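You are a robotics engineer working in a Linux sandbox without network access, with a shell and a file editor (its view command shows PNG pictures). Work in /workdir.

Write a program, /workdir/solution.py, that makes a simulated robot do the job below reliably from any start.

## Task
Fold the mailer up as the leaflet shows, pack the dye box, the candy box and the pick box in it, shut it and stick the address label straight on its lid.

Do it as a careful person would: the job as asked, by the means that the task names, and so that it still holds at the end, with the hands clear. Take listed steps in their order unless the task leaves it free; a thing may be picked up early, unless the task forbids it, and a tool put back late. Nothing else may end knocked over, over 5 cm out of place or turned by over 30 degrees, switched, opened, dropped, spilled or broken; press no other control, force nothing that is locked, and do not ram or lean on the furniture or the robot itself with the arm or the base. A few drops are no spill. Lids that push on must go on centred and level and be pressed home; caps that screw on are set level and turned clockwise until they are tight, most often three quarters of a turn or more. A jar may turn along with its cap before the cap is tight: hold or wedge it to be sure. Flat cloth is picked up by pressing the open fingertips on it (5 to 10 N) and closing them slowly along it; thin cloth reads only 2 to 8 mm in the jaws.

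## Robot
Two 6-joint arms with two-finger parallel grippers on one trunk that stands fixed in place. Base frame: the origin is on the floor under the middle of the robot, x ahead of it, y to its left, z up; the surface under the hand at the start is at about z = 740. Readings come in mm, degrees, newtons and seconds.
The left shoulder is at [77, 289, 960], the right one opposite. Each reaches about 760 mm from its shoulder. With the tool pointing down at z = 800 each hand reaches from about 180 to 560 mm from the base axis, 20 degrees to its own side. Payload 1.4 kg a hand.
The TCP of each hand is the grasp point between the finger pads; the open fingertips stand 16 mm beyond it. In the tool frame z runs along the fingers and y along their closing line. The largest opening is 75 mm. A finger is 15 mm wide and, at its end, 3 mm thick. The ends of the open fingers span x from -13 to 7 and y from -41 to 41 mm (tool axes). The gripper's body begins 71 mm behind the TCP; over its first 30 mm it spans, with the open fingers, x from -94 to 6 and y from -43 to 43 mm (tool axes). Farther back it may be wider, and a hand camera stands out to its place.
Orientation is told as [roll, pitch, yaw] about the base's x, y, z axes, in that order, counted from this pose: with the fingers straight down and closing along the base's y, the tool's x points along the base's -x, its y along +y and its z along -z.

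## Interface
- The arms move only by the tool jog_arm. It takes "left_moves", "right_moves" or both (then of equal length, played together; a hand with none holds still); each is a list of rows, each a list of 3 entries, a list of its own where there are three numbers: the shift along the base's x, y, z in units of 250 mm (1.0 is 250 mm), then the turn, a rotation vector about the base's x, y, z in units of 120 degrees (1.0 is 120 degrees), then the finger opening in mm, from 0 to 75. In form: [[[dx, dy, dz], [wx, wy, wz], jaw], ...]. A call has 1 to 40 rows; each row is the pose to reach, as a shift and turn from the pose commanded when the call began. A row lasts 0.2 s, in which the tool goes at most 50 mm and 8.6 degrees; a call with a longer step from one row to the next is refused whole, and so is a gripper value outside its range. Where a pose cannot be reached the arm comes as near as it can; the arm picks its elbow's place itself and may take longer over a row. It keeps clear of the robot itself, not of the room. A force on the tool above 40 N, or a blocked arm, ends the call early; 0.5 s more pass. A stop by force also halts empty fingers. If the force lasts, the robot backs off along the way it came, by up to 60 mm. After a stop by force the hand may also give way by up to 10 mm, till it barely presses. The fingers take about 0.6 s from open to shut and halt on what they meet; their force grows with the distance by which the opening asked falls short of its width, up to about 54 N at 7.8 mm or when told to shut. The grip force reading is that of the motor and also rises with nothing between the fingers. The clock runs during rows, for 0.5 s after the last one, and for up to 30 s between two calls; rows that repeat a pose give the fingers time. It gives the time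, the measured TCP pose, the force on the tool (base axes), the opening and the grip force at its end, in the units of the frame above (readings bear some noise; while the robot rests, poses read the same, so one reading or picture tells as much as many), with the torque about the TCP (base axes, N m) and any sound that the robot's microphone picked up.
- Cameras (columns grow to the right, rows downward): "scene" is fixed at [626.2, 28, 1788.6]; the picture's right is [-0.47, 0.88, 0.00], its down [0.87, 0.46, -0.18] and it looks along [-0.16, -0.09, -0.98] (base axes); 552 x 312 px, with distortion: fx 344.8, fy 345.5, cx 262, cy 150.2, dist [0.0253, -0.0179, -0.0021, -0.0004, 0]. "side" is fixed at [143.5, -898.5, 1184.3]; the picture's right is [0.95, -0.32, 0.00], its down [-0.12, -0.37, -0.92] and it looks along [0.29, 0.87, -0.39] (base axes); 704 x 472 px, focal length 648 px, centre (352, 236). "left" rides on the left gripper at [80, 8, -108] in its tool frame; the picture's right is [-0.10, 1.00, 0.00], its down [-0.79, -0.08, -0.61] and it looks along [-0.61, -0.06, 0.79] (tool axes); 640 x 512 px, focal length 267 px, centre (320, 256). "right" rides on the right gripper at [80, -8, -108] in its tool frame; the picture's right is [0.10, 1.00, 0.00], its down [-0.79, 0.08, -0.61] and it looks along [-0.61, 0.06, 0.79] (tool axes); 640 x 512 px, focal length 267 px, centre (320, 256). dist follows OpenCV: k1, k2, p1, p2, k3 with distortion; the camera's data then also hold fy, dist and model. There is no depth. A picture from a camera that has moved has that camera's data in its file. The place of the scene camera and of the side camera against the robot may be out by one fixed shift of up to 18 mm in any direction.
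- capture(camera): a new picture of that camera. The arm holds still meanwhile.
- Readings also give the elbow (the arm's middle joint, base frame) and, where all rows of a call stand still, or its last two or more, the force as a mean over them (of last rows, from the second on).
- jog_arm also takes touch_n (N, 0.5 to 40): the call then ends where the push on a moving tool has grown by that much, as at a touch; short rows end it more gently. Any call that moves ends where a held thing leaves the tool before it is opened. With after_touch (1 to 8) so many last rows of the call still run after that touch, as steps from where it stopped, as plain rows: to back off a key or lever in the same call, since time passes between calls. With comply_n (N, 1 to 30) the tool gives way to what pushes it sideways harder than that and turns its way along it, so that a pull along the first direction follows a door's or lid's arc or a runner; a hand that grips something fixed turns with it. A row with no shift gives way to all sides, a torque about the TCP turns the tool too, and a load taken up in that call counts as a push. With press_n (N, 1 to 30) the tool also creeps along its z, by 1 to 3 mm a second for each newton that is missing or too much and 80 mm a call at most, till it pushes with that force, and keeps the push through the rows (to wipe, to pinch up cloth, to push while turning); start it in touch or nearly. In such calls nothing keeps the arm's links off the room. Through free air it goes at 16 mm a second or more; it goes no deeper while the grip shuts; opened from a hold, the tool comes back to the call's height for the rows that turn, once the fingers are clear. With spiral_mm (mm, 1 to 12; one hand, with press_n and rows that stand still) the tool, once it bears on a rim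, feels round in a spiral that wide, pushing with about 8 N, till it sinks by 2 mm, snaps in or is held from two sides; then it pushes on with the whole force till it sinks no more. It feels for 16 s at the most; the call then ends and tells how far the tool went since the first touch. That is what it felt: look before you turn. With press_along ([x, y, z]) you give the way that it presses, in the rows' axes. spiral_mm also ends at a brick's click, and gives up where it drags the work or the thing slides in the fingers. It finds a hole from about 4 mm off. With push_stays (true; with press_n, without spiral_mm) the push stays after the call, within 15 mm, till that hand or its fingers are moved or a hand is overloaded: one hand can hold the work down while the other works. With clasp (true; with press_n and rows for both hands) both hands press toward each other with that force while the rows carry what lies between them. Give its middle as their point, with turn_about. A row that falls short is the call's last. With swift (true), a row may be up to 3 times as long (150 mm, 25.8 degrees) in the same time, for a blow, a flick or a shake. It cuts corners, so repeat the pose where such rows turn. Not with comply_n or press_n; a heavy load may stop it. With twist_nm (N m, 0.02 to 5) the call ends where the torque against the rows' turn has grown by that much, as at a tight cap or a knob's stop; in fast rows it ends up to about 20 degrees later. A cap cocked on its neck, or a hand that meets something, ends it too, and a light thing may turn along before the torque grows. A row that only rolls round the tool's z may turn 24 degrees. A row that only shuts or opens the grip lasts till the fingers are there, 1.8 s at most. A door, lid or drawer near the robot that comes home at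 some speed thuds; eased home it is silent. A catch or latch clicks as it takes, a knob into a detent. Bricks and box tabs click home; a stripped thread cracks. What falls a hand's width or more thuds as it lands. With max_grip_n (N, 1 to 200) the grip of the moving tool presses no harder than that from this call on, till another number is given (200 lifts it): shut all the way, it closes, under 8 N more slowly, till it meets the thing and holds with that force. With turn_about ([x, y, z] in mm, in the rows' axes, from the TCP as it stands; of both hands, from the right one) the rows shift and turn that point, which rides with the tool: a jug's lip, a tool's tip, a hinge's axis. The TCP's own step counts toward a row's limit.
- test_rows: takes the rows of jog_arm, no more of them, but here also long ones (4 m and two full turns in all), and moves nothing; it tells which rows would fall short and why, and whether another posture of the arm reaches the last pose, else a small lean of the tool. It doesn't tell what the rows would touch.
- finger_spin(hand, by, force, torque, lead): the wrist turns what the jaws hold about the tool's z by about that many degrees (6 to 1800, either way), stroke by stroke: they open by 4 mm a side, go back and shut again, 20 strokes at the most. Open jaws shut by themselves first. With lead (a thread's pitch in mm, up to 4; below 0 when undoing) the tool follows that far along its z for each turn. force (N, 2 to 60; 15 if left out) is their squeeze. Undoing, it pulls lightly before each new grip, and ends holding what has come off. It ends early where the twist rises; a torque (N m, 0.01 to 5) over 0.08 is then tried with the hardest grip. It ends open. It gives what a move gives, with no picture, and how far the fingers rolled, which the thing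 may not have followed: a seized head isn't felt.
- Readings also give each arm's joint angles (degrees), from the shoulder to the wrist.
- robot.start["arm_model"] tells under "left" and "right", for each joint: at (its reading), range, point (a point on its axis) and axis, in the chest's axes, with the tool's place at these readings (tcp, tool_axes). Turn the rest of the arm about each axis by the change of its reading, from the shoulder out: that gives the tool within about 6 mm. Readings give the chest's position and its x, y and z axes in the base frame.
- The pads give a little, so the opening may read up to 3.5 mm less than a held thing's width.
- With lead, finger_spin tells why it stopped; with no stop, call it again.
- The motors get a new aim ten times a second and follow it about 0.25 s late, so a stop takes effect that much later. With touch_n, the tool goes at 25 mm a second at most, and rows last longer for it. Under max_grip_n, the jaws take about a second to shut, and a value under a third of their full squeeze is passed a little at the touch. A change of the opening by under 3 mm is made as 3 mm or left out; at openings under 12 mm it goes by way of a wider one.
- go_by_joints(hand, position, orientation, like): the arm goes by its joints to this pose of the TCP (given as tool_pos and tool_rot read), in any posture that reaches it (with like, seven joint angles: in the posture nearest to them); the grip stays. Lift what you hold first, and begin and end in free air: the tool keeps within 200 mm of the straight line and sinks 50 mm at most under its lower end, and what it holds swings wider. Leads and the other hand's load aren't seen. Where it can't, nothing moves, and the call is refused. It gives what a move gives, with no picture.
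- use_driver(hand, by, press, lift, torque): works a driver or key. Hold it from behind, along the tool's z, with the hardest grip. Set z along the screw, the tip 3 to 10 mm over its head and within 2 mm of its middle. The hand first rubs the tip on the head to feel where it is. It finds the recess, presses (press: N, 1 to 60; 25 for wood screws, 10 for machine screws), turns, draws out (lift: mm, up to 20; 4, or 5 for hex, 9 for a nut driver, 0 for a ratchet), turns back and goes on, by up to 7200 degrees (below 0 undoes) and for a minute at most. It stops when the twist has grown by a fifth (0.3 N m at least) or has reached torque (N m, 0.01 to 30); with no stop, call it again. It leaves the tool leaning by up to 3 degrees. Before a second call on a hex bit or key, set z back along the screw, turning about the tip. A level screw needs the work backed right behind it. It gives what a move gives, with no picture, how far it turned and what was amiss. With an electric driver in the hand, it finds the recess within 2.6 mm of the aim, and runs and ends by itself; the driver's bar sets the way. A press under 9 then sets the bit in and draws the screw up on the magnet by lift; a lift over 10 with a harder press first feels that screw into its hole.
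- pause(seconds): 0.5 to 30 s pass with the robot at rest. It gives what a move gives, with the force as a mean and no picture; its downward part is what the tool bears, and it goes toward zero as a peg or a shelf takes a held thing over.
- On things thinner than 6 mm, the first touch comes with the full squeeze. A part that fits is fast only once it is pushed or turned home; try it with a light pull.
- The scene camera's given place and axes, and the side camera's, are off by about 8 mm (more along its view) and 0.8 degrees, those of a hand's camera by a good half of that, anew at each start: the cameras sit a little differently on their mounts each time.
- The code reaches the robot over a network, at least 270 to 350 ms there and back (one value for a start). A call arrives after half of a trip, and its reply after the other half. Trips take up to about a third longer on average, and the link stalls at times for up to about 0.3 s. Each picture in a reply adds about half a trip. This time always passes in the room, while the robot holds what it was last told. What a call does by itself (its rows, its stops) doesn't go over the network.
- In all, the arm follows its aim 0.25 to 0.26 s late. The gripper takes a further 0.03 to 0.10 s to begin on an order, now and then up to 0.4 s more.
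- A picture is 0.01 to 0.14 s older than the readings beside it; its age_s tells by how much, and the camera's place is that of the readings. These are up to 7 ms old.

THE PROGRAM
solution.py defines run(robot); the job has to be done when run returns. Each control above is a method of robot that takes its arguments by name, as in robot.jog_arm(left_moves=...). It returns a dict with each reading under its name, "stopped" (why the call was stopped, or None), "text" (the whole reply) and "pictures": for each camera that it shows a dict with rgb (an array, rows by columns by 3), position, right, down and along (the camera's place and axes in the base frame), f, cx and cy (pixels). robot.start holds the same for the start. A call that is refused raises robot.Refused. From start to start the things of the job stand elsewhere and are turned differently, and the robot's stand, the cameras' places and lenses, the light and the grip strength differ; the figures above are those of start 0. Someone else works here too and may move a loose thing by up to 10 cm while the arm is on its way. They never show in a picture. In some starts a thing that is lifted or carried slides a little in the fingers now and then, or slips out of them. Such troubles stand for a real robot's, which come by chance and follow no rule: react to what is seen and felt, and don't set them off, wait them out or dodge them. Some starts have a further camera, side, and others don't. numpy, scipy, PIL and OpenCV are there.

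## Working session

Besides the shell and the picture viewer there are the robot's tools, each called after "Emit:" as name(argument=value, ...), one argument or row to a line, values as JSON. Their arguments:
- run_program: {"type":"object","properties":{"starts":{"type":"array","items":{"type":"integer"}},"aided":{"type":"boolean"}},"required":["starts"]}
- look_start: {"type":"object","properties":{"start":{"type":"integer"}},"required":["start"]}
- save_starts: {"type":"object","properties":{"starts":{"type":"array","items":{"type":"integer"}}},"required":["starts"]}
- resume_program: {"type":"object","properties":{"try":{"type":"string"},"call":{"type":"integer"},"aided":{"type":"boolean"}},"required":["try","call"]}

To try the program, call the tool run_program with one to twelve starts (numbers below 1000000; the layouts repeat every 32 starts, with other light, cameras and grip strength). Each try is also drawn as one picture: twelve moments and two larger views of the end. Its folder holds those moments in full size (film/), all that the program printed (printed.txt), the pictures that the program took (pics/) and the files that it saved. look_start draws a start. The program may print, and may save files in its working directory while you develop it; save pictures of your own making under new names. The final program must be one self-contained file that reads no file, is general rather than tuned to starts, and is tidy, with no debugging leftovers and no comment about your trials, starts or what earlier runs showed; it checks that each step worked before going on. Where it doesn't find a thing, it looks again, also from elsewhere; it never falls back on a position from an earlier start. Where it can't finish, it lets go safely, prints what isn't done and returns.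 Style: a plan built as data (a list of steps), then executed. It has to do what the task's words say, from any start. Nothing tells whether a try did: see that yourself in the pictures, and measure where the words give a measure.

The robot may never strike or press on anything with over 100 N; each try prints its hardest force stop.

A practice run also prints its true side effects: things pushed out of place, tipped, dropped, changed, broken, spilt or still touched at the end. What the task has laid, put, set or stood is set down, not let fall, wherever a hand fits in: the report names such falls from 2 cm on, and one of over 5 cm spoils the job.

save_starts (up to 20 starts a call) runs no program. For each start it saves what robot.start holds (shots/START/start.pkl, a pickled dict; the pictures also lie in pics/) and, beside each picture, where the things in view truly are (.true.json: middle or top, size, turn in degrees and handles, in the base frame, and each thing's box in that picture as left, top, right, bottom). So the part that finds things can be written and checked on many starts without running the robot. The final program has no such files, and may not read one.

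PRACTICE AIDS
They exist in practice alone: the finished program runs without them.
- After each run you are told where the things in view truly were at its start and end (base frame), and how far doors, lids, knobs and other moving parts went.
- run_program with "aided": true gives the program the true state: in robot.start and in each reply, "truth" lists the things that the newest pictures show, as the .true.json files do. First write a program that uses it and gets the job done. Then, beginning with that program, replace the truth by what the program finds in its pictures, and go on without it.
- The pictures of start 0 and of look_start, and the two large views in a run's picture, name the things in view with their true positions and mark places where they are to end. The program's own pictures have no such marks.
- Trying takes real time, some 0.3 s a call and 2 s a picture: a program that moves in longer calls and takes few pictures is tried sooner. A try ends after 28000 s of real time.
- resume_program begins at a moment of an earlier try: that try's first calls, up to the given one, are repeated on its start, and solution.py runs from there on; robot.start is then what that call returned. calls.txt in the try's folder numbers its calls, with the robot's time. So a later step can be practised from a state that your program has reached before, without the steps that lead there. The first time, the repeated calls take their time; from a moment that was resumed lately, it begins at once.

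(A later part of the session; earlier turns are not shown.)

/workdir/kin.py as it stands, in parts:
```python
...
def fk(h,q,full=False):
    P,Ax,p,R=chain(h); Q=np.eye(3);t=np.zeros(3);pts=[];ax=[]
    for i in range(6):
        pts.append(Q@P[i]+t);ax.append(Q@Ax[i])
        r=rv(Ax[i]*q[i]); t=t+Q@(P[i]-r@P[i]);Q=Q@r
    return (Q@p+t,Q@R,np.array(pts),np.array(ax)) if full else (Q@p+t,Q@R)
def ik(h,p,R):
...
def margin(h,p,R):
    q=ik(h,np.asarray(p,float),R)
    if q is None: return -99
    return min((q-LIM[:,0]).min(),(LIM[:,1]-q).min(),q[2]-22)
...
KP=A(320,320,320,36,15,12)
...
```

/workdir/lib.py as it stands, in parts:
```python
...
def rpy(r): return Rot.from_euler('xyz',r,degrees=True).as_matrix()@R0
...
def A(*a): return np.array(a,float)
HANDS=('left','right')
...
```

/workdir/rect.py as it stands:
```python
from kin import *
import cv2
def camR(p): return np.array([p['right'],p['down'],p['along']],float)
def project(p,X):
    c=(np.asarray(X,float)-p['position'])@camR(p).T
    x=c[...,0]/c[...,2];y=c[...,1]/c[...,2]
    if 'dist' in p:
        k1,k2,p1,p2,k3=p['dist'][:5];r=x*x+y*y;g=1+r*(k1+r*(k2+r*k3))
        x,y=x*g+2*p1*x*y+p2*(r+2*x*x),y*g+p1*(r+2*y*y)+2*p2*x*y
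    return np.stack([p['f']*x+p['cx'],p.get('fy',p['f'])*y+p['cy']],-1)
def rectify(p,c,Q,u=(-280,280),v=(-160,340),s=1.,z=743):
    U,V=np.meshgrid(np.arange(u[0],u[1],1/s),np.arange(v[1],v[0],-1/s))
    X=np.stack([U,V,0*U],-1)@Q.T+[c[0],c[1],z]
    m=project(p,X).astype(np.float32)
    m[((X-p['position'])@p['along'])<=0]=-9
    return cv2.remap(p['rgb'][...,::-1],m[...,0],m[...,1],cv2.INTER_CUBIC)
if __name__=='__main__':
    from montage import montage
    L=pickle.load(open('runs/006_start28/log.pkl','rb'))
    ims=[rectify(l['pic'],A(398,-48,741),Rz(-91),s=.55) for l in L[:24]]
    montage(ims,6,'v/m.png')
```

View /workdir/v/m.png

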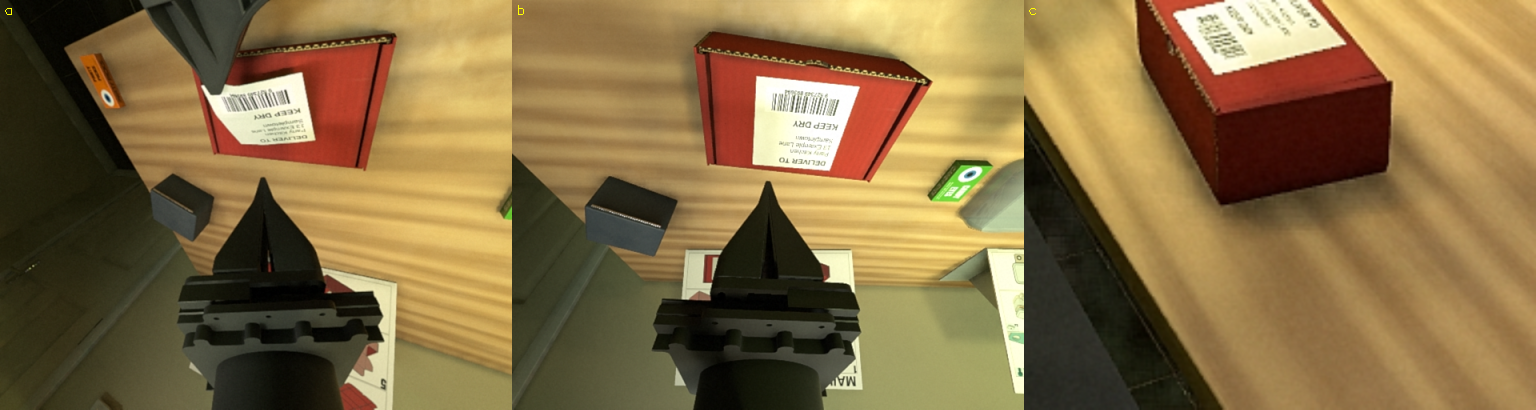

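```bash
cd /workdir; cat geo.py cl.py; cat vis.py calfit.py
```

```text
"""offline clearance checker and drawing (development only)"""
from vis import *
from scipy.spatial import ConvexHull
import itertools
def box(x,y,z): return np.array(list(itertools.product(x,y,z)),float)
SEC=[(16,-5.5,2),(-6,-29,5.5),(-28,-56,14),(-44,-94,23),(-55,-94,24.5)]
def grip_parts(jaw):
    o={}
    for s in(1,-1):
        for i,(a,b) in enumerate(zip(SEC,SEC[1:])):
            o['f%d%+d'%(i,s)]=np.vstack([box((x,6.5),(s*jaw/2,s*(jaw/2+t)),(z,)) for z,x,t in(a,b)])
    o['body']=box((-94,7),(-43,43),(-53,-81))
    c=np.radians(np.arange(0,360,45))
    o['motor']=np.array([(-44+30*np.cos(a),30*np.sin(a),z) for a in c for z in(-81,-205)])
    o['stick']=box((-15,80),(-6,6),(-119,-131));o['cam']=box((76,108),(-20,20),(-106,-140))
    return o
def capsule(a,b,r):
    d=(b-a)/np.linalg.norm(b-a);e=np.cross(d,[.3,.5,.8]);e/=np.linalg.norm(e);f=np.cross(d,e)
    c=np.radians(np.arange(0,360,45))
    return np.array([p+r*(np.cos(t)*e+np.sin(t)*f) for t in c for p in(a,b)]+[a-d*r*.7,b+d*r*.7])
def arm_parts(h,p,R,jaw):
    o={k:v@R.T+p for k,v in grip_parts(jaw).items()};q=ik(h,p,R)
    if q is not None:
        _,_,P,Ax=fk(h,q,True)
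        o['upper']=capsule(P[1],P[2],48);o['fore']=capsule(P[2],P[3],38);o['wrist']=capsule(P[3],P[4],38)
    return o
def mailer_parts(c,Q,ang):
    o={}
    for k,(R,t) in frames(ang).items():
        o[k]=(np.array([(*a,z) for a in PANELS[k][3] for z in(-1.4,1.4)])@R.T+t)@Q.T+c
    return o
def gap(a,b):
    """distance between convex point sets, negative when they overlap"""
    ca,cb=a.mean(0),b.mean(0);far=np.linalg.norm(ca-cb)-np.linalg.norm(a-ca,axis=1).max()-np.linalg.norm(b-cb,axis=1).max()
    if far>110: return far
    E=ConvexHull((a[:,None]-b[None]).reshape(-1,3),qhull_options='QJ').equations
    return E[:,3].max()
def clear(Aa,Bb,lim=10,n=4):
    o=sorted((round(gap(a,b)),k,l) for k,a in Aa.items() for l,b in Bb.items())
    seen=set();r=[]
    for g,k,l in o:
        if g<lim and l not in seen: seen.add(l);r.append('%s/%s %d'%(k,l,g))
    return r[:n]
def view(groups,c,az,el,s=1.,size=(460,420),z0=60):
    im=np.full((size[1],size[0],3),235,np.uint8)
    al=A(np.cos(np.radians(el))*np.cos(np.radians(az)),np.cos(np.radians(el))*np.sin(np.radians(az)),-np.sin(np.radians(el)))
    r=A(np.sin(np.radians(az)),-np.cos(np.radians(az)),0);dn=np.cross(al,r);zb=np.full(size[::-1],1e9)
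    Y,X=np.mgrid[:size[1],:size[0]]
    for col,parts in groups:
        for k,P in parts.items():
            W=(P-c-A(0,0,z0))@np.array([r,dn,al]).T*s+A(size[0]/2,size[1]/2,0);H=ConvexHull(W,qhull_options='QJ')
            for tri,e in zip(H.simplices,H.equations):
                if e[2]>-.02: continue
                m=np.zeros(size[::-1],np.uint8);cv2.fillConvexPoly(m,W[tri,:2].round().astype(np.int32),1)
                i=np.nonzero(m);z=-(e[0]*i[1]+e[1]*i[0]+e[3])/e[2];ok=z<zb[i];i=(i[0][ok],i[1][ok]);zb[i]=z[ok]
                im[i]=np.array(col)*(.6+.4*abs(e[:3]@A(.35,.55,.75)))
    return im
def robot_parts():
    o={'slab':box((-200,166),(-450,450),(795,855))}
    for s in(1,-1): o['col%+d'%s]=capsule(A(60,300*s,860),A(70,300*s,960),50)
    return o
from geo import *
from ops6 import Rx,Ry,BASE_R,cs,MIR,S_front,S_ear,S_side
def CL(tip,R,j,ang,c=(370,0),yaw=-90,f=0,h='right',lim=14,n=3,skip=(),ign=()):
    tip=A(*tip);p=tip-R@A(0,-f*j/2,16)
    if h=='left': p,R=MIR@p,MIR@R@np.diag([1,-1.,1])
    Q=Rz(yaw);c0=A(*c,740);p=c0+Q@p;R=Q@R
    G={k:v for k,v in arm_parts(h,p,R,j).items() if not k.startswith(ign) or not ign};M={k:v for k,v in mailer_parts(c0+A(0,0,1.4),Q,ang).items() if k not in skip}
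    low=min((v[:,2].min()-740,k) for k,v in G.items() if k[0]!='f' or k[1]!='0')
    return 'm%d low %s%.0f %s %s'%(margin(h,p,R),low[1],low[0],clear(G,M,lim,n),clear({k:v for k,v in G.items() if k!='upper'},robot_parts(),25,1) or '')
from rect import *
from scipy.ndimage import map_coordinates
def mirror(p): return [(-u,v) for u,v in p[::-1]]
def sym(p): return p+mirror(p)
def flipv(p): return [(u,-v) for u,v in p[::-1]]
EAR=[(100,61.5),(149.5,61.5),(153.5,65.5),(153.5,110.5),(129,124),(100,126.5)]
WING=[(92.5,131.5),(104.6,133.6),(114.7,138.6),(124.8,146.1),(134.9,156.2),(152.8,180.8),(152.8,214.5),(92.5,236.3)]
# name: parent, hinge point, hinge axis, outline (anticlockwise)
PANELS={'base':(None,(0,0),(1,0),sym([(103.3,-59),(103.3,59)])),
 'front':('base',(0,-59),(-1,0),[(0,-118.2),(7.3,-121.2),(10.3,-128.5),(100,-128.5),(100,-59),(-100,-59),(-100,-128.5),(-10.3,-128.5),(-7.3,-121.2)]),
 'back':('base',(0,59),(1,0),sym([(100,59),(100,129.2)])),
 'lid':('back',(0,129.2),(1,0),sym([(92.5,129.2),(92.5,243.6)])),
 'flap':('lid',(0,243.6),(1,0),sym([(88.7,243.6),(88.7,287),(86,296),(79,303.5),(70,306.6)]))}
for s,n in((1,'R'),(-1,'L')):
    f=(lambda p:p) if s>0 else mirror
    for k,par,u,poly in(('outer','base',103.3,[(103.3,-59.2),(173.3,-59.2),(173.3,59.2),(103.3,59.2)]),('top','outer'+n,173.3,[(173.3,-56),(180.1,-55.7),(180.1,55.7),(173.3,56)]),
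        ('inner','top'+n,180.1,[(180.1,-55.7),(247.3,-53),(247.3,53),(180.1,55.7)]),('bear','back',100,EAR),('fear','front',100,flipv(EAR)),('wing','lid',92.5,WING)):
        PANELS[k+n]=(par,(s*u,0),(0,-s),f(poly))
TRUE={'front':'front wall','back':'back wall','lid':'lid','flap':'tuck flap'}
for n,w in(('R','right'),('L','left')):
    for k,t in(('outer','outer wall'),('top','wall top'),('inner','inner wall'),('bear','back ear'),('fear','front ear'),('wing','lid wing')): TRUE[k+n]=w+' '+t
def frames(ang):
    F={}
    for k,(par,h,a,_) in PANELS.items():
        if par is None: F[k]=(np.eye(3),np.zeros(3));continue
        R,t=F[par];h=A(*h,0);r=rv(A(*a,0)*ang.get(k,0.));F[k]=(R@r,t+R@(h-r@h))
    return F
def inside(poly,P):
    poly=np.asarray(poly);a=poly;b=np.roll(poly,-1,0);x=P[:,0,None];y=P[:,1,None]
    with np.errstate(all='ignore'):
        return (((a[:,1]>y)!=(b[:,1]>y))&(x<(b[:,0]-a[:,0])*(y-a[:,1])/(b[:,1]-a[:,1])+a[:,0])).sum(1)%2==1
def edge_samples(step=5):
    S={}
    for k,(_,_,_,poly) in PANELS.items():
        p=np.array(poly,float);o=[]
        for a,b in zip(p,np.roll(p,-1,0)):
            L=np.linalg.norm(b-a);n=max(1,int(L/step));t=(b-a)/L
            for i in range(n): o.append([*(a+(b-a)*(i+.5)/n),*t])
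        S[k]=np.array(o)
    return S
SAMPLES=edge_samples()
def covered(F,eye,X,skip=None):
    """is there card on the ray from eye through X (mailer frame)"""
    hit=np.zeros(len(X),bool);D=X-eye
    for k,(R,t) in F.items():
        e=(eye-t)@R;d=D@R
        with np.errstate(all='ignore'): s=-e[2]/d[:,2]
        hit|=(s>0)&inside(PANELS[k][3],e[:2]+s[:,None]*d[:,:2])
    return hit
def redness(rgb):
    f=rgb.astype(np.float32);return f[...,0]-1.7*f[...,1]
def moved(p,x,pivot):
    """camera p after a turn x[3:] (degrees) about pivot and a shift x[:3]"""
    r=rv(x[3:]);q=dict(p);q['position']=pivot+r@(p['position']-pivot)+x[:3]
    for k in('right','down','along'): q[k]=r@p[k]
    return q
def silhouette(p,c,Q,ang,gap=4):
    F=frames(ang);eye=(p['position']-c)@Q;X=[];T=[];N=[];K=[];Lc=[]
    for k,(R,t) in F.items():
        s=SAMPLES[k];z=np.zeros((len(s),1));x=np.hstack([s[:,:2],z]);tg=np.hstack([s[:,2:],z])@R.T;w=x@R.T+t
        n=np.cross(tg,w-eye);n/=np.linalg.norm(n,axis=1)[:,None]
        n*=np.sign((n*(np.hstack([s[:,3:],-s[:,2:3],z])@R.T)).sum(1))[:,None]
        x[:,2]=1.4*np.sign(n@R[:,2])
        X.append(x@R.T+t);T.append(tg);N.append(n);K+=[k]*len(s);Lc.append(x)
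    X,T,N,Lc=map(np.vstack,(X,T,N,Lc));K=np.array(K)
    ok=~covered(F,eye,X+N*1.)&~covered(F,eye,X+N*gap)&((X@Q.T+c-p['position'])@p['along']>40)
    return X[ok],N[ok],K[ok],Lc[ok]
def search(p,red,Xw,Nw,reach):
    a=project(p,Xw);n=project(p,Xw+Nw)-a;sc=np.linalg.norm(n,axis=1);n/=sc[:,None]
    ts=np.arange(-reach-3,reach+3.01,.5);pts=a[:,None]+n[:,None]*ts[None,:,None]
    v=map_coordinates(red,[pts[...,1],pts[...,0]],order=1,cval=np.nan)
    g=map_coordinates(p['rgb'][...,1],[pts[...,1],pts[...,0]],order=1,output=np.float32)
    r=v+1.7*g
    i=np.arange(6,len(ts)-7)
    good=(v[:,i]>0)&(v[:,i+1]<=0)&(v[:,i-5]>.12*r[:,i-5]+4)&(v[:,i+6]<-.1*r[:,i+6]-4)&(r[:,i+6]>.5*r[:,i-5])
    cost=np.where(good,np.abs(ts[i]),1e9);j=cost.argmin(1);k=np.arange(len(a));ok=cost[k,j]<1e8;j=i[j]
    with np.errstate(all='ignore'): t=ts[j]+.5*v[k,j]/(v[k,j]-v[k,j+1])
    return ok,a+n*t[:,None],n
def fit_camera(p,c,Q,ang={},reaches=(25,14,8,4,3,2),prior=(15,15,15,5,5,5)):
    red=cv2.GaussianBlur(redness(p['rgb']),(0,0),.7);x=np.zeros(6);pv=p['position'];W=np.diag(1/np.array(prior,float)**2)
    for reach in reaches:
        q=moved(p,x,pv);X,N,K,_=silhouette(q,c,Q,ang);Xw=X@Q.T+c
        ok,m,n=search(q,red,Xw,N@Q.T,reach);Xw,m,n=Xw[ok],m[ok],n[ok]
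        res=lambda x:((project(moved(p,x,pv),Xw)-m)*n).sum(1)
        for it in range(4):
            r=res(x);J=np.array([(res(x+e*.01)-r)/.01 for e in np.eye(6)]).T
            s=max(.6,reach/4);w=1/(1+(r/s)**2)/s**2/4
            H=J.T@(J*w[:,None]);x=x-np.linalg.solve(H+W,J.T@(w*r)+W@x)
    return moved(p,x,pv),x,H,res(x),m
def draw(p,c,Q,ang={},im=None,col=(255,255,0),s=1):
    im=cv2.resize(p['rgb'][...,::-1],None,fx=s,fy=s,interpolation=cv2.INTER_CUBIC) if im is None else im
    for k,(R,t) in frames(ang).items():
        P=np.array([[*a,1.4] for a in PANELS[k][3]])@R.T+t;W=P@Q.T+c
        if ((W-p['position'])@p['along']).min()>10: cv2.polylines(im,[(((project(p,W)+.5)*s-.5)*16).astype(np.int32)],True,col,1,cv2.LINE_AA,4)
    return im
if __name__=='__main__':
    L=pickle.load(open('runs/006_start28/log.pkl','rb'));c,Q=A(398,-48,741.4),Rz(-91);O=[]
    for l in L:
        p=l['pic'];t0=time.time();q,x,H,r,m=fit_camera(p,c,Q);h=l['cam']
        s=''
        if h in HANDS:
            t=np.array(l['read'][h+'_tool_pos'])+16*rpy(l['read'][h+'_tool_rot'])[:,2];s=p['position']+rv(x[3:])@(t-p['position'])+x[:3]-t
            O.append((h,l['read'],p,q,x,H))
        print(h,x,len(r),'%.2f'%np.median(abs(r)),'tip',s,joints(l['read'],h).round() if h in HANDS else '')
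    print(time.time()-t0);pickle.dump(O,open('v/fits.pkl','wb'))
from vis import *
from scipy.optimize import least_squares
O=pickle.load(open('v/fits.pkl','rb'))
def gtorque(h,q):
    p,R,P,Ax=fk(h,q,True)
    ms=[(1.2,(P[1]+P[2])/2,2),(1.0,(P[2]+P[3])/2,3),(.45,(P[3]+P[4])/2,4),(.4,P[4],5),(.7,P[4]+80*R[:,2],6)]
    return np.array([sum(np.cross(c-P[i],A(0,0,-9.81*m))@Ax[i] for m,c,n in ms if i<n)/1000 for i in range(6)])
for h in HANDS:
  D=[o for o in O if o[0]==h][:9]
  for mode in(0,1,2):
    def res(z,show=False):
        out=[z[:3]/8,z[3:6]/.5,z[6:12]/2,z[12:15]/.3]
        for _,rd,p,q,x,H in D:
            t=np.array(rd[h+'_tool_pos']);R=rpy(rd[h+'_tool_rot']);q0=ik(h,t,R)
            dq=z[6:12]*(mode>0)
            if mode>1: dq=dq+np.r_[0,z[12:15],0,0]*gtorque(h,q0)
            t1,R1=fk(h,q0+dq)
            pos=t1+R1@(R.T@(p['position']-t)+z[:3]);Rc=R1@rv(z[3:6])@R.T
            e=np.r_[pos-p['position'],logR(Rc)]-x
            C=np.linalg.inv(H)+np.diag([.5,.5,.5,.1,.1,.1])**2
            out.append(np.linalg.cholesky(np.linalg.inv(C)).T@e)
            if show: print('    ',e,np.sqrt(np.diag(C)))
        return np.concatenate(out)
    r=least_squares(res,np.zeros(15));np.set_printoptions(precision=2)
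    print(h,mode,'%.1f'%r.cost,r.x[:3],r.x[3:6],r.x[6:12],r.x[12:]);np.set_printoptions(precision=1)
  res(r.x,True)
```

```bash
cd /workdir; cat rect.py tops.py survey.py montage.py; grep -l drag runs/*/printed.txt | head; ls v | head -80
```

```text
from kin import *
import cv2
def camR(p): return np.array([p['right'],p['down'],p['along']],float)
def project(p,X):
    c=(np.asarray(X,float)-p['position'])@camR(p).T
    x=c[...,0]/c[...,2];y=c[...,1]/c[...,2]
    if 'dist' in p:
        k1,k2,p1,p2,k3=p['dist'][:5];r=x*x+y*y;g=1+r*(k1+r*(k2+r*k3))
        x,y=x*g+2*p1*x*y+p2*(r+2*x*x),y*g+p1*(r+2*y*y)+2*p2*x*y
    return np.stack([p['f']*x+p['cx'],p.get('fy',p['f'])*y+p['cy']],-1)
def rectify(p,c,Q,u=(-280,280),v=(-160,340),s=1.,z=743):
    U,V=np.meshgrid(np.arange(u[0],u[1],1/s),np.arange(v[1],v[0],-1/s))
    X=np.stack([U,V,0*U],-1)@Q.T+[c[0],c[1],z]
    m=project(p,X).astype(np.float32)
    m[((X-p['position'])@p['along'])<=0]=-9
    return cv2.remap(p['rgb'][...,::-1],m[...,0],m[...,1],cv2.INTER_CUBIC)
if __name__=='__main__':
    from montage import montage
    L=pickle.load(open('runs/006_start28/log.pkl','rb'))
    ims=[rectify(l['pic'],A(398,-48,741),Rz(-91),s=.55) for l in L[:24]]
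    montage(ims,6,'v/m.png')
from vis import *
from montage import montage
import sys
ims=[]
S=range(int(sys.argv[1]),int(sys.argv[2]))
for s in S:
    d=pickle.load(open(f'shots/{s}/start.pkl','rb'));p=d['pictures']['scene']
    T={}
    for c in('scene','side','left','right'):
        f=f'shots/{s}/pics/000_{c}.true.json'
        if os.path.exists(f):
            for t in json.load(open(f))['things']: T[t['name']]=t
    k=.36
    im=rectify(p,A(0,0,0),Rz(-90),u=(-520,620),v=(100,900),s=k,z=742)
    px=lambda X:(int((-X[1]+520)*k),int((900-X[0])*k))
    m=T['mailer'];c=A(*m['centre']);Q=Rz(m['yaw'])
    for n,(_,_,_,poly) in PANELS.items(): cv2.polylines(im,[np.array([px(c+Q@A(*a,0)) for a in poly])],True,(0,255,255),1)
    for n,sz in(('dye box',(85,52)),('candy box',(80,50)),('pick box',(90,45)),('address label',(95,95))):
        if n in T:
            t=T[n];cv2.polylines(im,[np.array([px(A(*t['centre'])+Rz(t['yaw'])@A(a*sz[0]/2,b*sz[1]/2,0)) for a,b in((1,1),(1,-1),(-1,-1),(-1,1))])],True,(255,255,0),1)
    cv2.drawMarker(im,px((400,0)),(255,255,255),cv2.MARKER_CROSS,12)
    ims.append(im)
montage(ims,4,'v/m.png',labels=[str(s) for s in S])
import json,glob,pickle,numpy as np
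for s in range(32):
    T={}
    for f in glob.glob(f'shots/{s}/pics/*.true.json'):
        for t in json.load(open(f))['things']: T[t['name']]=t
    d=pickle.load(open(f'shots/{s}/start.pkl','rb'))
    print(s,list(d['pictures']),len(T), d['left_tool_pos'],d['right_tool_pos'],d['chest position'])
    for n in ['mailer','mailer inside','dye box','candy box','pick box','address label']:
        t=T.get(n)
        if t: print('    ',n,t.get('centre',t.get('top')),t['size'],t['yaw'])
        else: print('    ',n,'none')
    print('    ', {k[7:]:t['centre'] for k,t in T.items() if k in('mailer lid','mailer tuck flap')})
import sys,cv2,numpy as np
def montage(files,cols,out,scale=1.0,labels=None):
    ims=[cv2.imread(f) if isinstance(f,str) else f for f in files]
    ims=[cv2.resize(i,None,fx=scale,fy=scale,interpolation=cv2.INTER_AREA if scale<1 else cv2.INTER_CUBIC) for i in ims]
    h=max(i.shape[0] for i in ims);w=max(i.shape[1] for i in ims)
    rows=(len(ims)+cols-1)//cols
    M=np.zeros((rows*h,cols*w,3),np.uint8)
    for k,i in enumerate(ims):
        r,c=divmod(k,cols);M[r*h:r*h+i.shape[0],c*w:c*w+i.shape[1]]=i
        l=labels[k] if labels else (files[k][-28:] if isinstance(files[k],str) else str(k))
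        cv2.putText(M,l,(c*w+4,r*h+14),0,0.45,(0,255,255),1)
    cv2.imwrite(out,M)
if __name__=='__main__':
    montage(sys.argv[4:],int(sys.argv[2]),sys.argv[1],float(sys.argv[3]))
runs/014_start28/printed.txt
runs/022_start28/printed.txt
runs/024_start28/printed.txt
runs/026_start28/printed.txt
runs/034_start28/printed.txt
runs/036_start28/printed.txt
runs/063_start28/printed.txt
blank.png
fits.pkl
fits2.pkl
l.png
m.png
m1.png
m2.png
scan1.py
scan2.py
t.py
t1.py
t2.py
```

```bash
cd /workdir; grep -h drag runs/0{14,22,24,26,34,36,63}_start28/printed.txt | cut -c1-150 | head -12; python tops.py 0 16; cp v/m.png v/m1.png; python tops.py 16 32; cp v/m.png v/m2.png
```

```text
drag t=142 r p[ 396 -128  759] e[16  2  0] F[ 5 -1 10] | M[398 -48 741] y-91.0 t0 
after drag [ 1.1 -0.7 -4.1  0.1 -0.1  0.2] dead [-0.3 -1.5 -1.7 -0.8  0.1  0.1]
dragged t=29 tip [-19 -45   3] F [6 1 8] j49.9 M[357 -36 741] y-92.0 t0 
drag t=11 tip [2 8 2] F [6 0 8] j69.9 M[383 -35 741] y-91.0 t0 
drag t=20 tip [14 24  1] F [ 7 -1  9] j69.9 M[379 -32 741] y-92.0 t0 
drag t=29 tip [17 26  1] F [ 6 -1 10] j69.9 M[379 -31 741] y-92.0 t0 
drag t=11 tip [-4 -3  2] F [ 7 -1  9] j69.9 M[375 -30 741] y-92.0 t0 
drag t=20 tip [19 26  1] F [ 6  1 10] j69.9 M[374 -30 741] y-92.0 t0 
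drag t=30 tip [18 24  1] F [ 7  0 11] j69.9 M[373 -30 741] y-92.0 t0 
drag t=45 tip [-29  23   2] F [-3 -6  7] j69.6 M[393 -12 741] y-92.0 t0 
drag t=45 tip [-30  23   2] F [-4 -5  7] j69.6 M[394 -15 741] y-92.0 t0 
drag t=53 tip [ 3 26  2] F [-4 -6  7] j69.6 M[392  -5 741] y-92.0 t0 
```

View /workdir/v/m1.png

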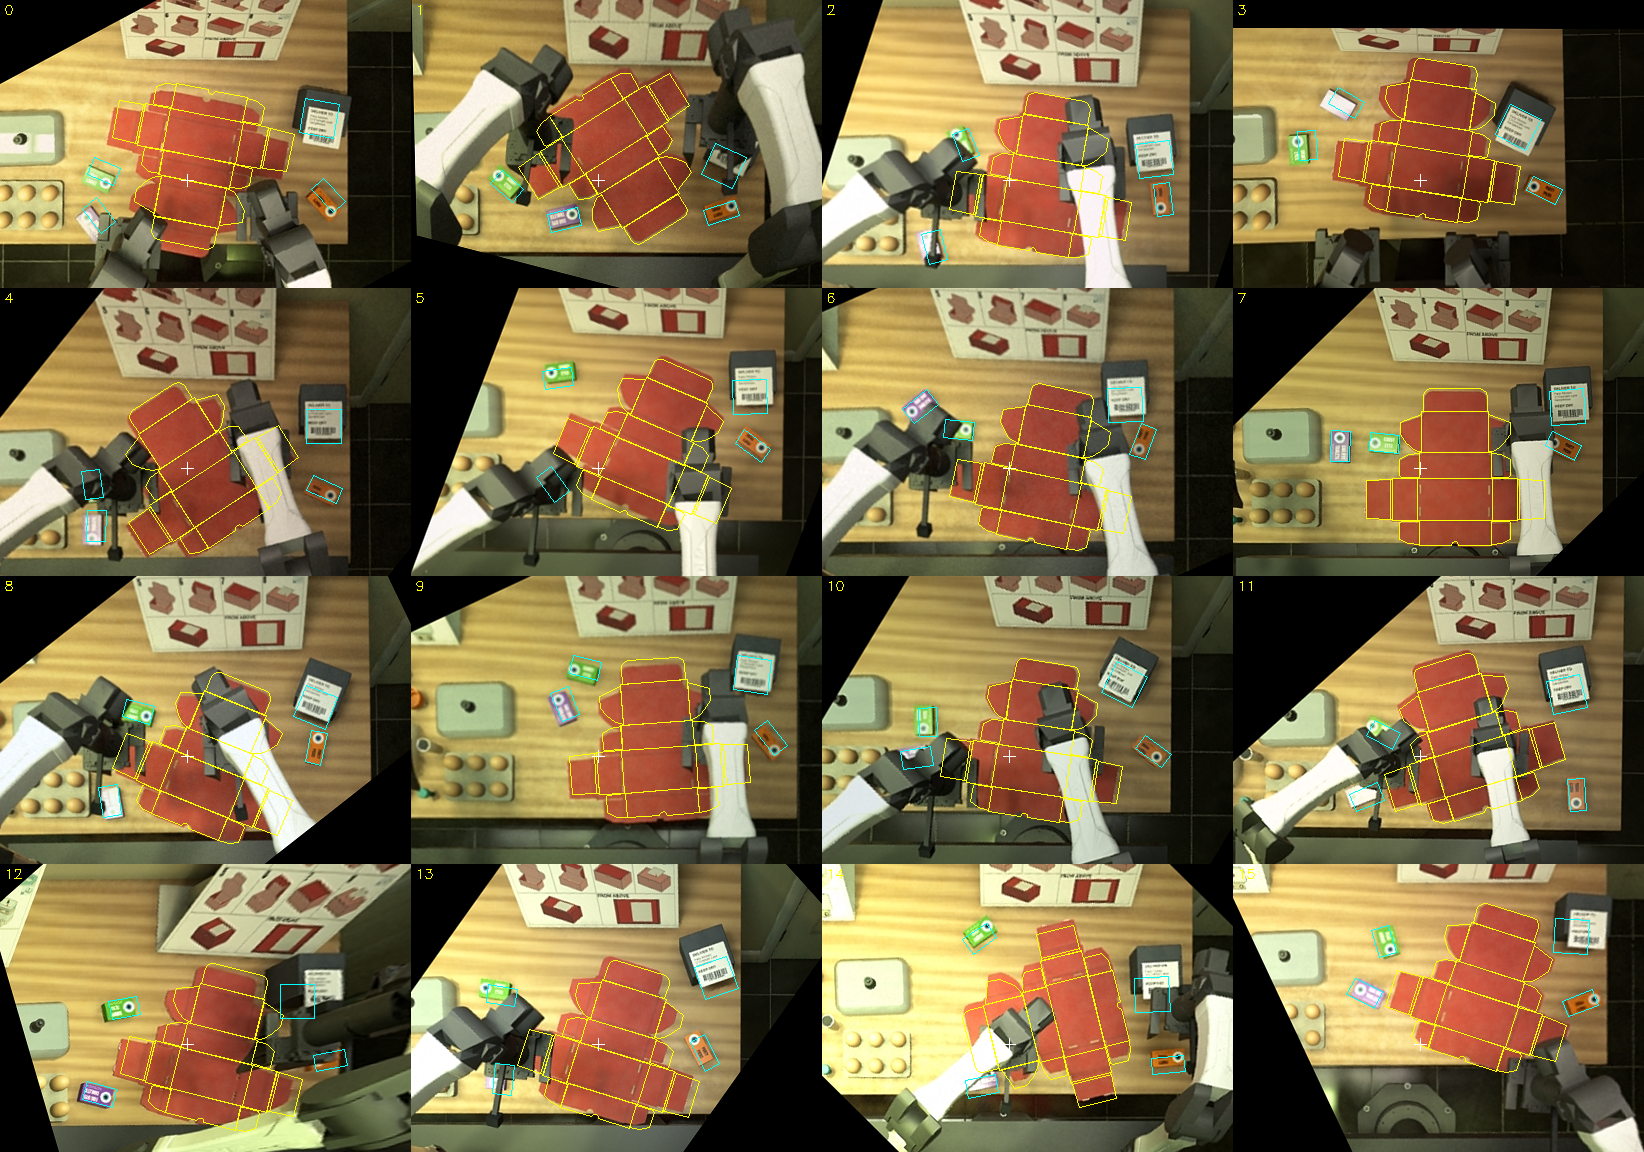

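View /workdir/v/m2.png

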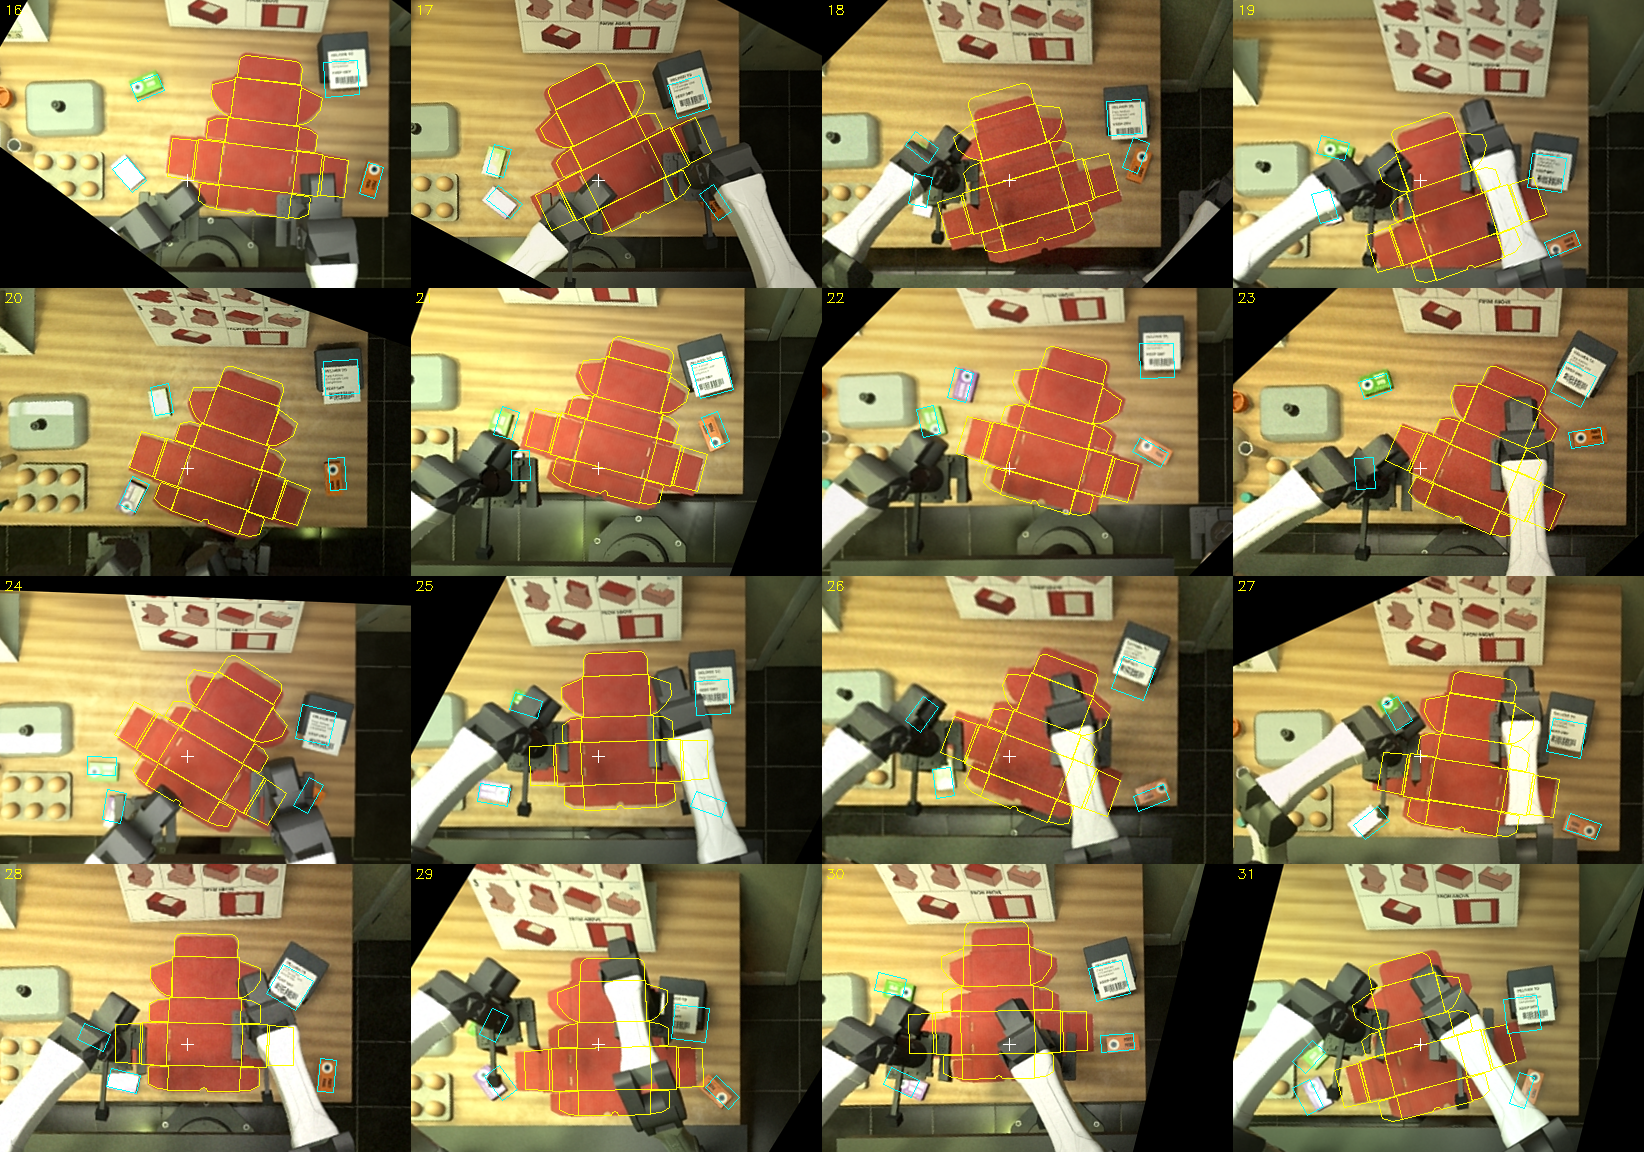

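```bash
cd /workdir; python - <<'E'
from kin import *
for s in range(32):
    d=pickle.load(open(f'shots/{s}/start.pkl','rb'))
    print(s,*['%s%s%s m%d'%(h[0],np.array(d[h+'_tool_pos']).astype(int),np.array(d[h+'_tool_rot']).astype(int),margin(h,A(*d[h+'_tool_pos']),rpy(d[h+'_tool_rot']))) for h in HANDS],np.array(d['pictures']['scene']['position']).astype(int),'side' in d['pictures'])
print({k:(v if k!='rgb' else 0) for k,v in d['pictures']['right'].items()}); print([k for k in d])
E
ls runs/*/moves.pkl; cat runs/*/printed.txt | grep '^   !' | cut -c1-200 | sed 's/[0-9.]\+/N/g' | sort | uniq -c | sort -rn | head -12; head -c 1500 runs/089_start28/calls.txt
```

```text
0 l[315 108 987][0 0 0] m8 r[ 356 -170  955][0 0 0] m14 [ 626   28 1788] True
1 l[317 103 955][0 0 0] m15 r[ 322 -228 1015][0 0 0] m3 [  34  -32 1699] True
2 l[273  30 977][0 0 0] m9 r[ 300 -257 1018][0 0 0] m3 [ 173 -285 1789] True
3 l[314 114 955][0 0 0] m16 r[ 306 -132  955][0 0 0] m16 [ 775  -49 1719] True
4 l[266  55 955][0 0 0] m15 r[ 328 -220  955][0 0 0] m17 [ 155 -230 1786] True
5 l[274  20 955][0 0 0] m13 r[ 277 -281  987][0 0 0] m10 [ 318 -302 1762] True
6 l[325  76 956][0 0 0] m13 r[ 314 -239  955][0 0 0] m18 [ 272 -207 1730] True
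7 l[293 403 951][0 0 0] m18 r[ 360 -273  955][0 0 0] m16 [ 269 -249 1809] True
8 l[317 102 955][0 0 0] m15 r[ 293 -158 1009][0 0 0] m5 [ 142 -203 1761] True
9 l[304 379 983][0 0 0] m10 r[ 348 -296  955][0 0 0] m16 [ 223 -214 1789] True
10 l[268  49 956][0 0 0] m15 r[ 338 -204  955][0 0 0] m16 [ 299 -259 1757] True
11 l[275  -5 955][0 0 0] m11 r[ 310 -244  955][0 0 0] m18 [ 150 -311 2119] True
12 l[273  34 955][0 0 0] m14 r[ 348 -186  955][0 0 0] m15 [  57  901 1634] True
13 l[265  71 985][0 0 0] m9 r[ 250 -475 1010][0 0 0] m5 [ 201 -254 1791] True
14 l[274  16 982][0 0 0] m6 r[ 359 -362  955][0 0 0] m15 [ 137   48 2092] True
15 l[295 402 952][0 0 0] m18 r[ 278 -184 1009][0 0 0] m6 [ 387  115 1824] True
16 l[274  -2 955][0 0 0] m11 r[ 271 -287 1012][0 0 0] m5 [ 378 -165 1810] True
17 l[268  59 955][0 0 0] m16 r[ 342 -198  955][0 0 0] m16 [ 318   53 1784] True
18 l[324  85 955][0 0 0] m13 r[ 241 -484 1014][0 0 0] m4 [ 129 -277 2112] True
19 l[273  25 955][0 0 0] m13 r[ 339 -202  955][0 0 0] m16 [ 195 -220 1788] True
20 l[269  53 955][0 0 0] m15 r[ 278 -185 1011][0 0 0] m5 [ 722 -272 1727] True
21 l[321  95 955][0 0 0] m14 r[ 243 -478 1008][0 0 0] m5 [ 354 -300 1779] True
22 l[325  77 955][0 0 0] m13 r[ 223 -503 1015][0 0 0] m4 [ 359 -354 1781] True
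23 l[274  10 955][0 0 0] m12 r[ 316 -277  955][0 0 0] m18 [ 237 -294 1757] True
24 l[269  55 955][0 0 0] m15 r[ 334 -211  983][0 0 0] m10 [ 535 -109 1771] True
25 l[326  76 955][0 0 0] m13 r[ 327 -220 1001][0 0 0] m7 [ 240 -186 1780] True
26 l[322  86 956][0 0 0] m14 r[ 330 -217  955][0 0 0] m17 [ 256 -299 1788] True
27 l[274  -8 955][0 0 0] m10 r[ 307 -284 1005][0 0 0] m7 [  16 -286 2113] True
28 l[314 111 955][0 0 0] m15 r[ 346 -189  955][0 0 0] m15 [ 275 -133 1815] True
29 l[323  90 955][0 0 0] m14 r[ 337 -204  955][0 0 0] m16 [  21 -418 2036] True
30 l[307 129 955][0 0 0] m16 r[ 307 -130  955][0 0 0] m16 [ 287 -275 1747] True
31 l[318 101 955][0 0 0] m15 r[ 312 -120  994][0 0 0] m7 [ 215 -192 1777] True
{'position': array([ 233.3, -128.5, 1101.5]), 'right': array([-0.1,  1. ,  0. ]), 'down': array([0.8, 0.1, 0.6]), 'along': array([ 0.6,  0.1, -0.8]), 'f': 267.3, 'cx': 320.0, 'cy': 256.0, 'age_s': 0.019, 'rgb': 0}
['stopped', 'text', 'time', 'left_tool_pos', 'left_tool_rot', 'left_contact_force', 'left_ft_torque', 'left_opening', 'left_gripper_force', 'left_joint angles', 'left_elbow', 'right_tool_pos', 'right_tool_rot', 'right_contact_force', 'right_ft_torque', 'right_opening', 'right_gripper_force', 'right_joint angles', 'right_elbow', 'chest position', 'chest axes', 'pictures', 'arm_model']
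runs/012_start28/moves.pkl
runs/013_start28/moves.pkl
runs/014_start28/moves.pkl
runs/015_start28/moves.pkl
runs/016_start28/moves.pkl
runs/017_start28/moves.pkl
runs/018_start28/moves.pkl
runs/019_start28/moves.pkl
runs/020_start28/moves.pkl
runs/021_start28/moves.pkl
runs/024_start28/moves.pkl
runs/026_start28/moves.pkl
runs/031_start28/moves.pkl
runs/055_start28/moves.pkl
runs/094_start28/moves.pkl
     39    ! stopped in row N (right hand): the force on the tool passed its limit at N N (the reading []
     36    ! None ['right hand out of reach, approached as far as the arm can: row N (row N: the arm would meet the other arm; short by N mm and N degrees)']
     30    ! None ["right hand out of reach, approached as far as the arm can: row N (row N: the arm would meet the robot's body; short by N mm and N degrees)"]
     11    ! None ['right hand out of reach, approached as far as the arm can: row N (row N: joint N at its end (N is at the shoulder); short by N mm and N degrees)']
     11    ! None ['left hand out of reach, approached as far as the arm can: row N (row N: the arm would meet the other arm; short by N mm and N degrees)']
     10    ! stopped in row N (right hand): the held thing left the tool; the commanded pose is now the []
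      8    ! None ['stops so far: N, the hardest at N N']
      7    ! stopped in row N (right hand): the force on the tool passed its limit at N N (the readings are from after the stop); the commanded pose is now the measured one []
      7    ! None ['right hand out of reach, approached as far as the arm can: row N (row N: the arm would meet the other arm; short by N mm and N degrees)', 'stops so far: N, the hardest at N N']
      3    ! stopped in row N (left hand): the force on the tool passed its limit at N N (the reading []
      3    ! None ['heard: click, click']
      2    ! stopped in row N (right hand): the force on the tool changed by as much as was asked; the commanded pose now lies on the row's line, as far along as the tool got ["stopped in row N (right hand): 
1 0.9 s go_by_joints
2 2.0 s go_by_joints
3 6.0 s jog_arm
4 7.4 s jog_arm
5 10.9 s jog_arm
6 12.9 s jog_arm
7 14.9 s jog_arm
8 16.5 s jog_arm
9 18.4 s jog_arm
10 20.6 s jog_arm
11 22.0 s jog_arm
12 25.3 s jog_arm
13 29.7 s jog_arm
14 31.7 s jog_arm
15 33.3 s jog_arm
16 35.1 s jog_arm
17 37.1 s jog_arm
18 40.0 s jog_arm
19 41.6 s jog_arm
20 42.6 s jog_arm
21 45.3 s jog_arm
22 46.7 s jog_arm
23 48.5 s jog_arm
24 50.2 s jog_arm
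25 51.2 s jog_arm
26 53.0 s jog_arm
27 54.5 s jog_arm
28 54.8 s capture
29 55.2 s capture
30 55.7 s capture
31 57.1 s go_by_joints
32 58.1 s go_by_joints
33 60.6 s jog_arm
34 62.8 s jog_arm
35 65.0 s jog_arm
36 66.2 s jog_arm
37 67.4 s jog_arm
38 70.0 s jog_arm
39 74.3 s jog_arm
40 75.7 s jog_arm
41 76.9 s jog_arm
42 78.5 s jog_arm
43 78.8 s capture
44 79.3 s capture
45 81.1 s jog_arm
46 83.4 s jog_arm
47 86.0 s jog_arm
48 90.3 s jog_arm
49 91.7 s jog_arm
50 92.9 s jog_arm
51 94.6 s jog_arm
52 94.9 s capture
53 95.4 s capture
54 97.2 s jog_arm
55 99.4 s jog_arm
56 100.7 s jog_arm
57 101.9 s jog_arm
58 104.5 s jog_arm
59 109.2 s jog_arm
60 110.7 s jog_arm
61 111.9 s jog_arm
62 113.6 s jog_arm
63 113.9 s capture
64 114.4 s capture
65 116.1 s jog_arm
66 118.3 s jog_arm
67 119.6 s jog_arm
68 121.0 s jog_arm
69 123.6 s jog_arm
70 128.4 s jog_arm
71 129.8 s jog_arm
72 131.1 s jog_arm
73 132.7 s jog_arm
74 133.2 s capture
75 133.7 s capture
76 135.5 s jog_arm
77 137.7 s jog_arm
78 139.0 s jog_arm
79 141.8 s jog_arm
80 143.6 s jog_arm
81 146.9 s jog_arm
82 149.5 
```

```bash
cd /workdir; python - <<'E'
from kin import *
np.set_printoptions(precision=2)
for run in ('012','017','020','031','055'):
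  M=pickle.load(open('runs/%s_start28/moves.pkl'%run,'rb'));E=[];D=[]
  for m in M:
    if m['read']['stopped'] or 'press_n' in m['kw'] or any('reach' in k for k in m['read']): break
    for h in m['hands']:
        r=m['read'];p,R=A(*r[h+'_tool_pos']),rpy(r[h+'_tool_rot']);q=ik(h,p,R);qc=ik(h,*m['cmd'][h])
        if q is None or qc is None: continue
        _,_,P,Ax=fk(h,q,True);tau=(np.cross((p-P)/1000,r[h+'_contact_force'])*Ax).sum(1)+Ax@A(*r[h+'_ft_torque'])
        D.append((np.radians(qc-q),-tau));pe,Re=fk(h,q+np.degrees(-tau/KP));E.append(np.r_[pe-m['cmd'][h][0],p-m['cmd'][h][0]])
  D=np.array(D);E=np.array(E)
  if len(D)>5: print(run,len(D),'rms',np.sqrt((E**2).mean(0)),'k',(D[:,0]*D[:,1]).sum(0)/(D[:,0]**2).sum(0),'corr',np.array([np.corrcoef(D[:,0,i],D[:,1,i])[0,1] for i in range(6)]))
E
grep -h "held thing left" runs/*/printed.txt | sort | uniq -c | head -3; grep -n "class\|def " /dev/null; python -c "
import pickle;d=pickle.load(open('/workdir/shots/5/start.pkl','rb'));print(d['text'][:1200])"
```

```text
055 92 rms [5.74 3.56 2.35 5.34 5.09 7.36] k [ 34.6  298.4  199.4   12.43  13.51   7.9 ] corr [0.14 0.87 0.67 0.57 0.92 0.81]
      1    ! stopped in row 14 (left hand): the held thing left the tool; the commanded pose is now the []
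      1    ! stopped in row 18 (right hand): the held thing left the tool; the commanded pose is now th []
      1    ! stopped in row 2 (right hand): the held thing left the tool; the commanded pose is now the []
time: 0.0
left_tool_pos: [274.1, 20.5, 955.5]
left_tool_rot: [-0.1, -0.6, -0.5]
left_contact_force: [-0.7, 0.4, -0.2]
left_ft_torque: [0.0, 0.0, -0.01]
left_opening: 75.1
left_gripper_force: 0.0
left_joint angles: [47.5, 23.8, 0.0, 81.1, 74.6, 90.3, 46.9]
left_elbow: [145.8, 207.0, 1201.0]
right_tool_pos: [277.1, -281.6, 987.9]
right_tool_rot: [0.3, -0.2, 0.5]
right_contact_force: [0.3, -0.7, -0.5]
right_ft_torque: [0.0, -0.01, 0.01]
right_opening: 75.1
right_gripper_force: 0.2
right_joint angles: [3.9, -2.5, 0.0, 105.2, 77.0, 89.7, 3.3]
right_elbow: [67.9, -298.9, 1224.1]
chest position: [-0.1, 0.0, 960.0]
chest axes: [[1.0, 0.0, 0.0], [0.0, 1.0, 0.0], [0.0, 0.0, 1.0]]
```

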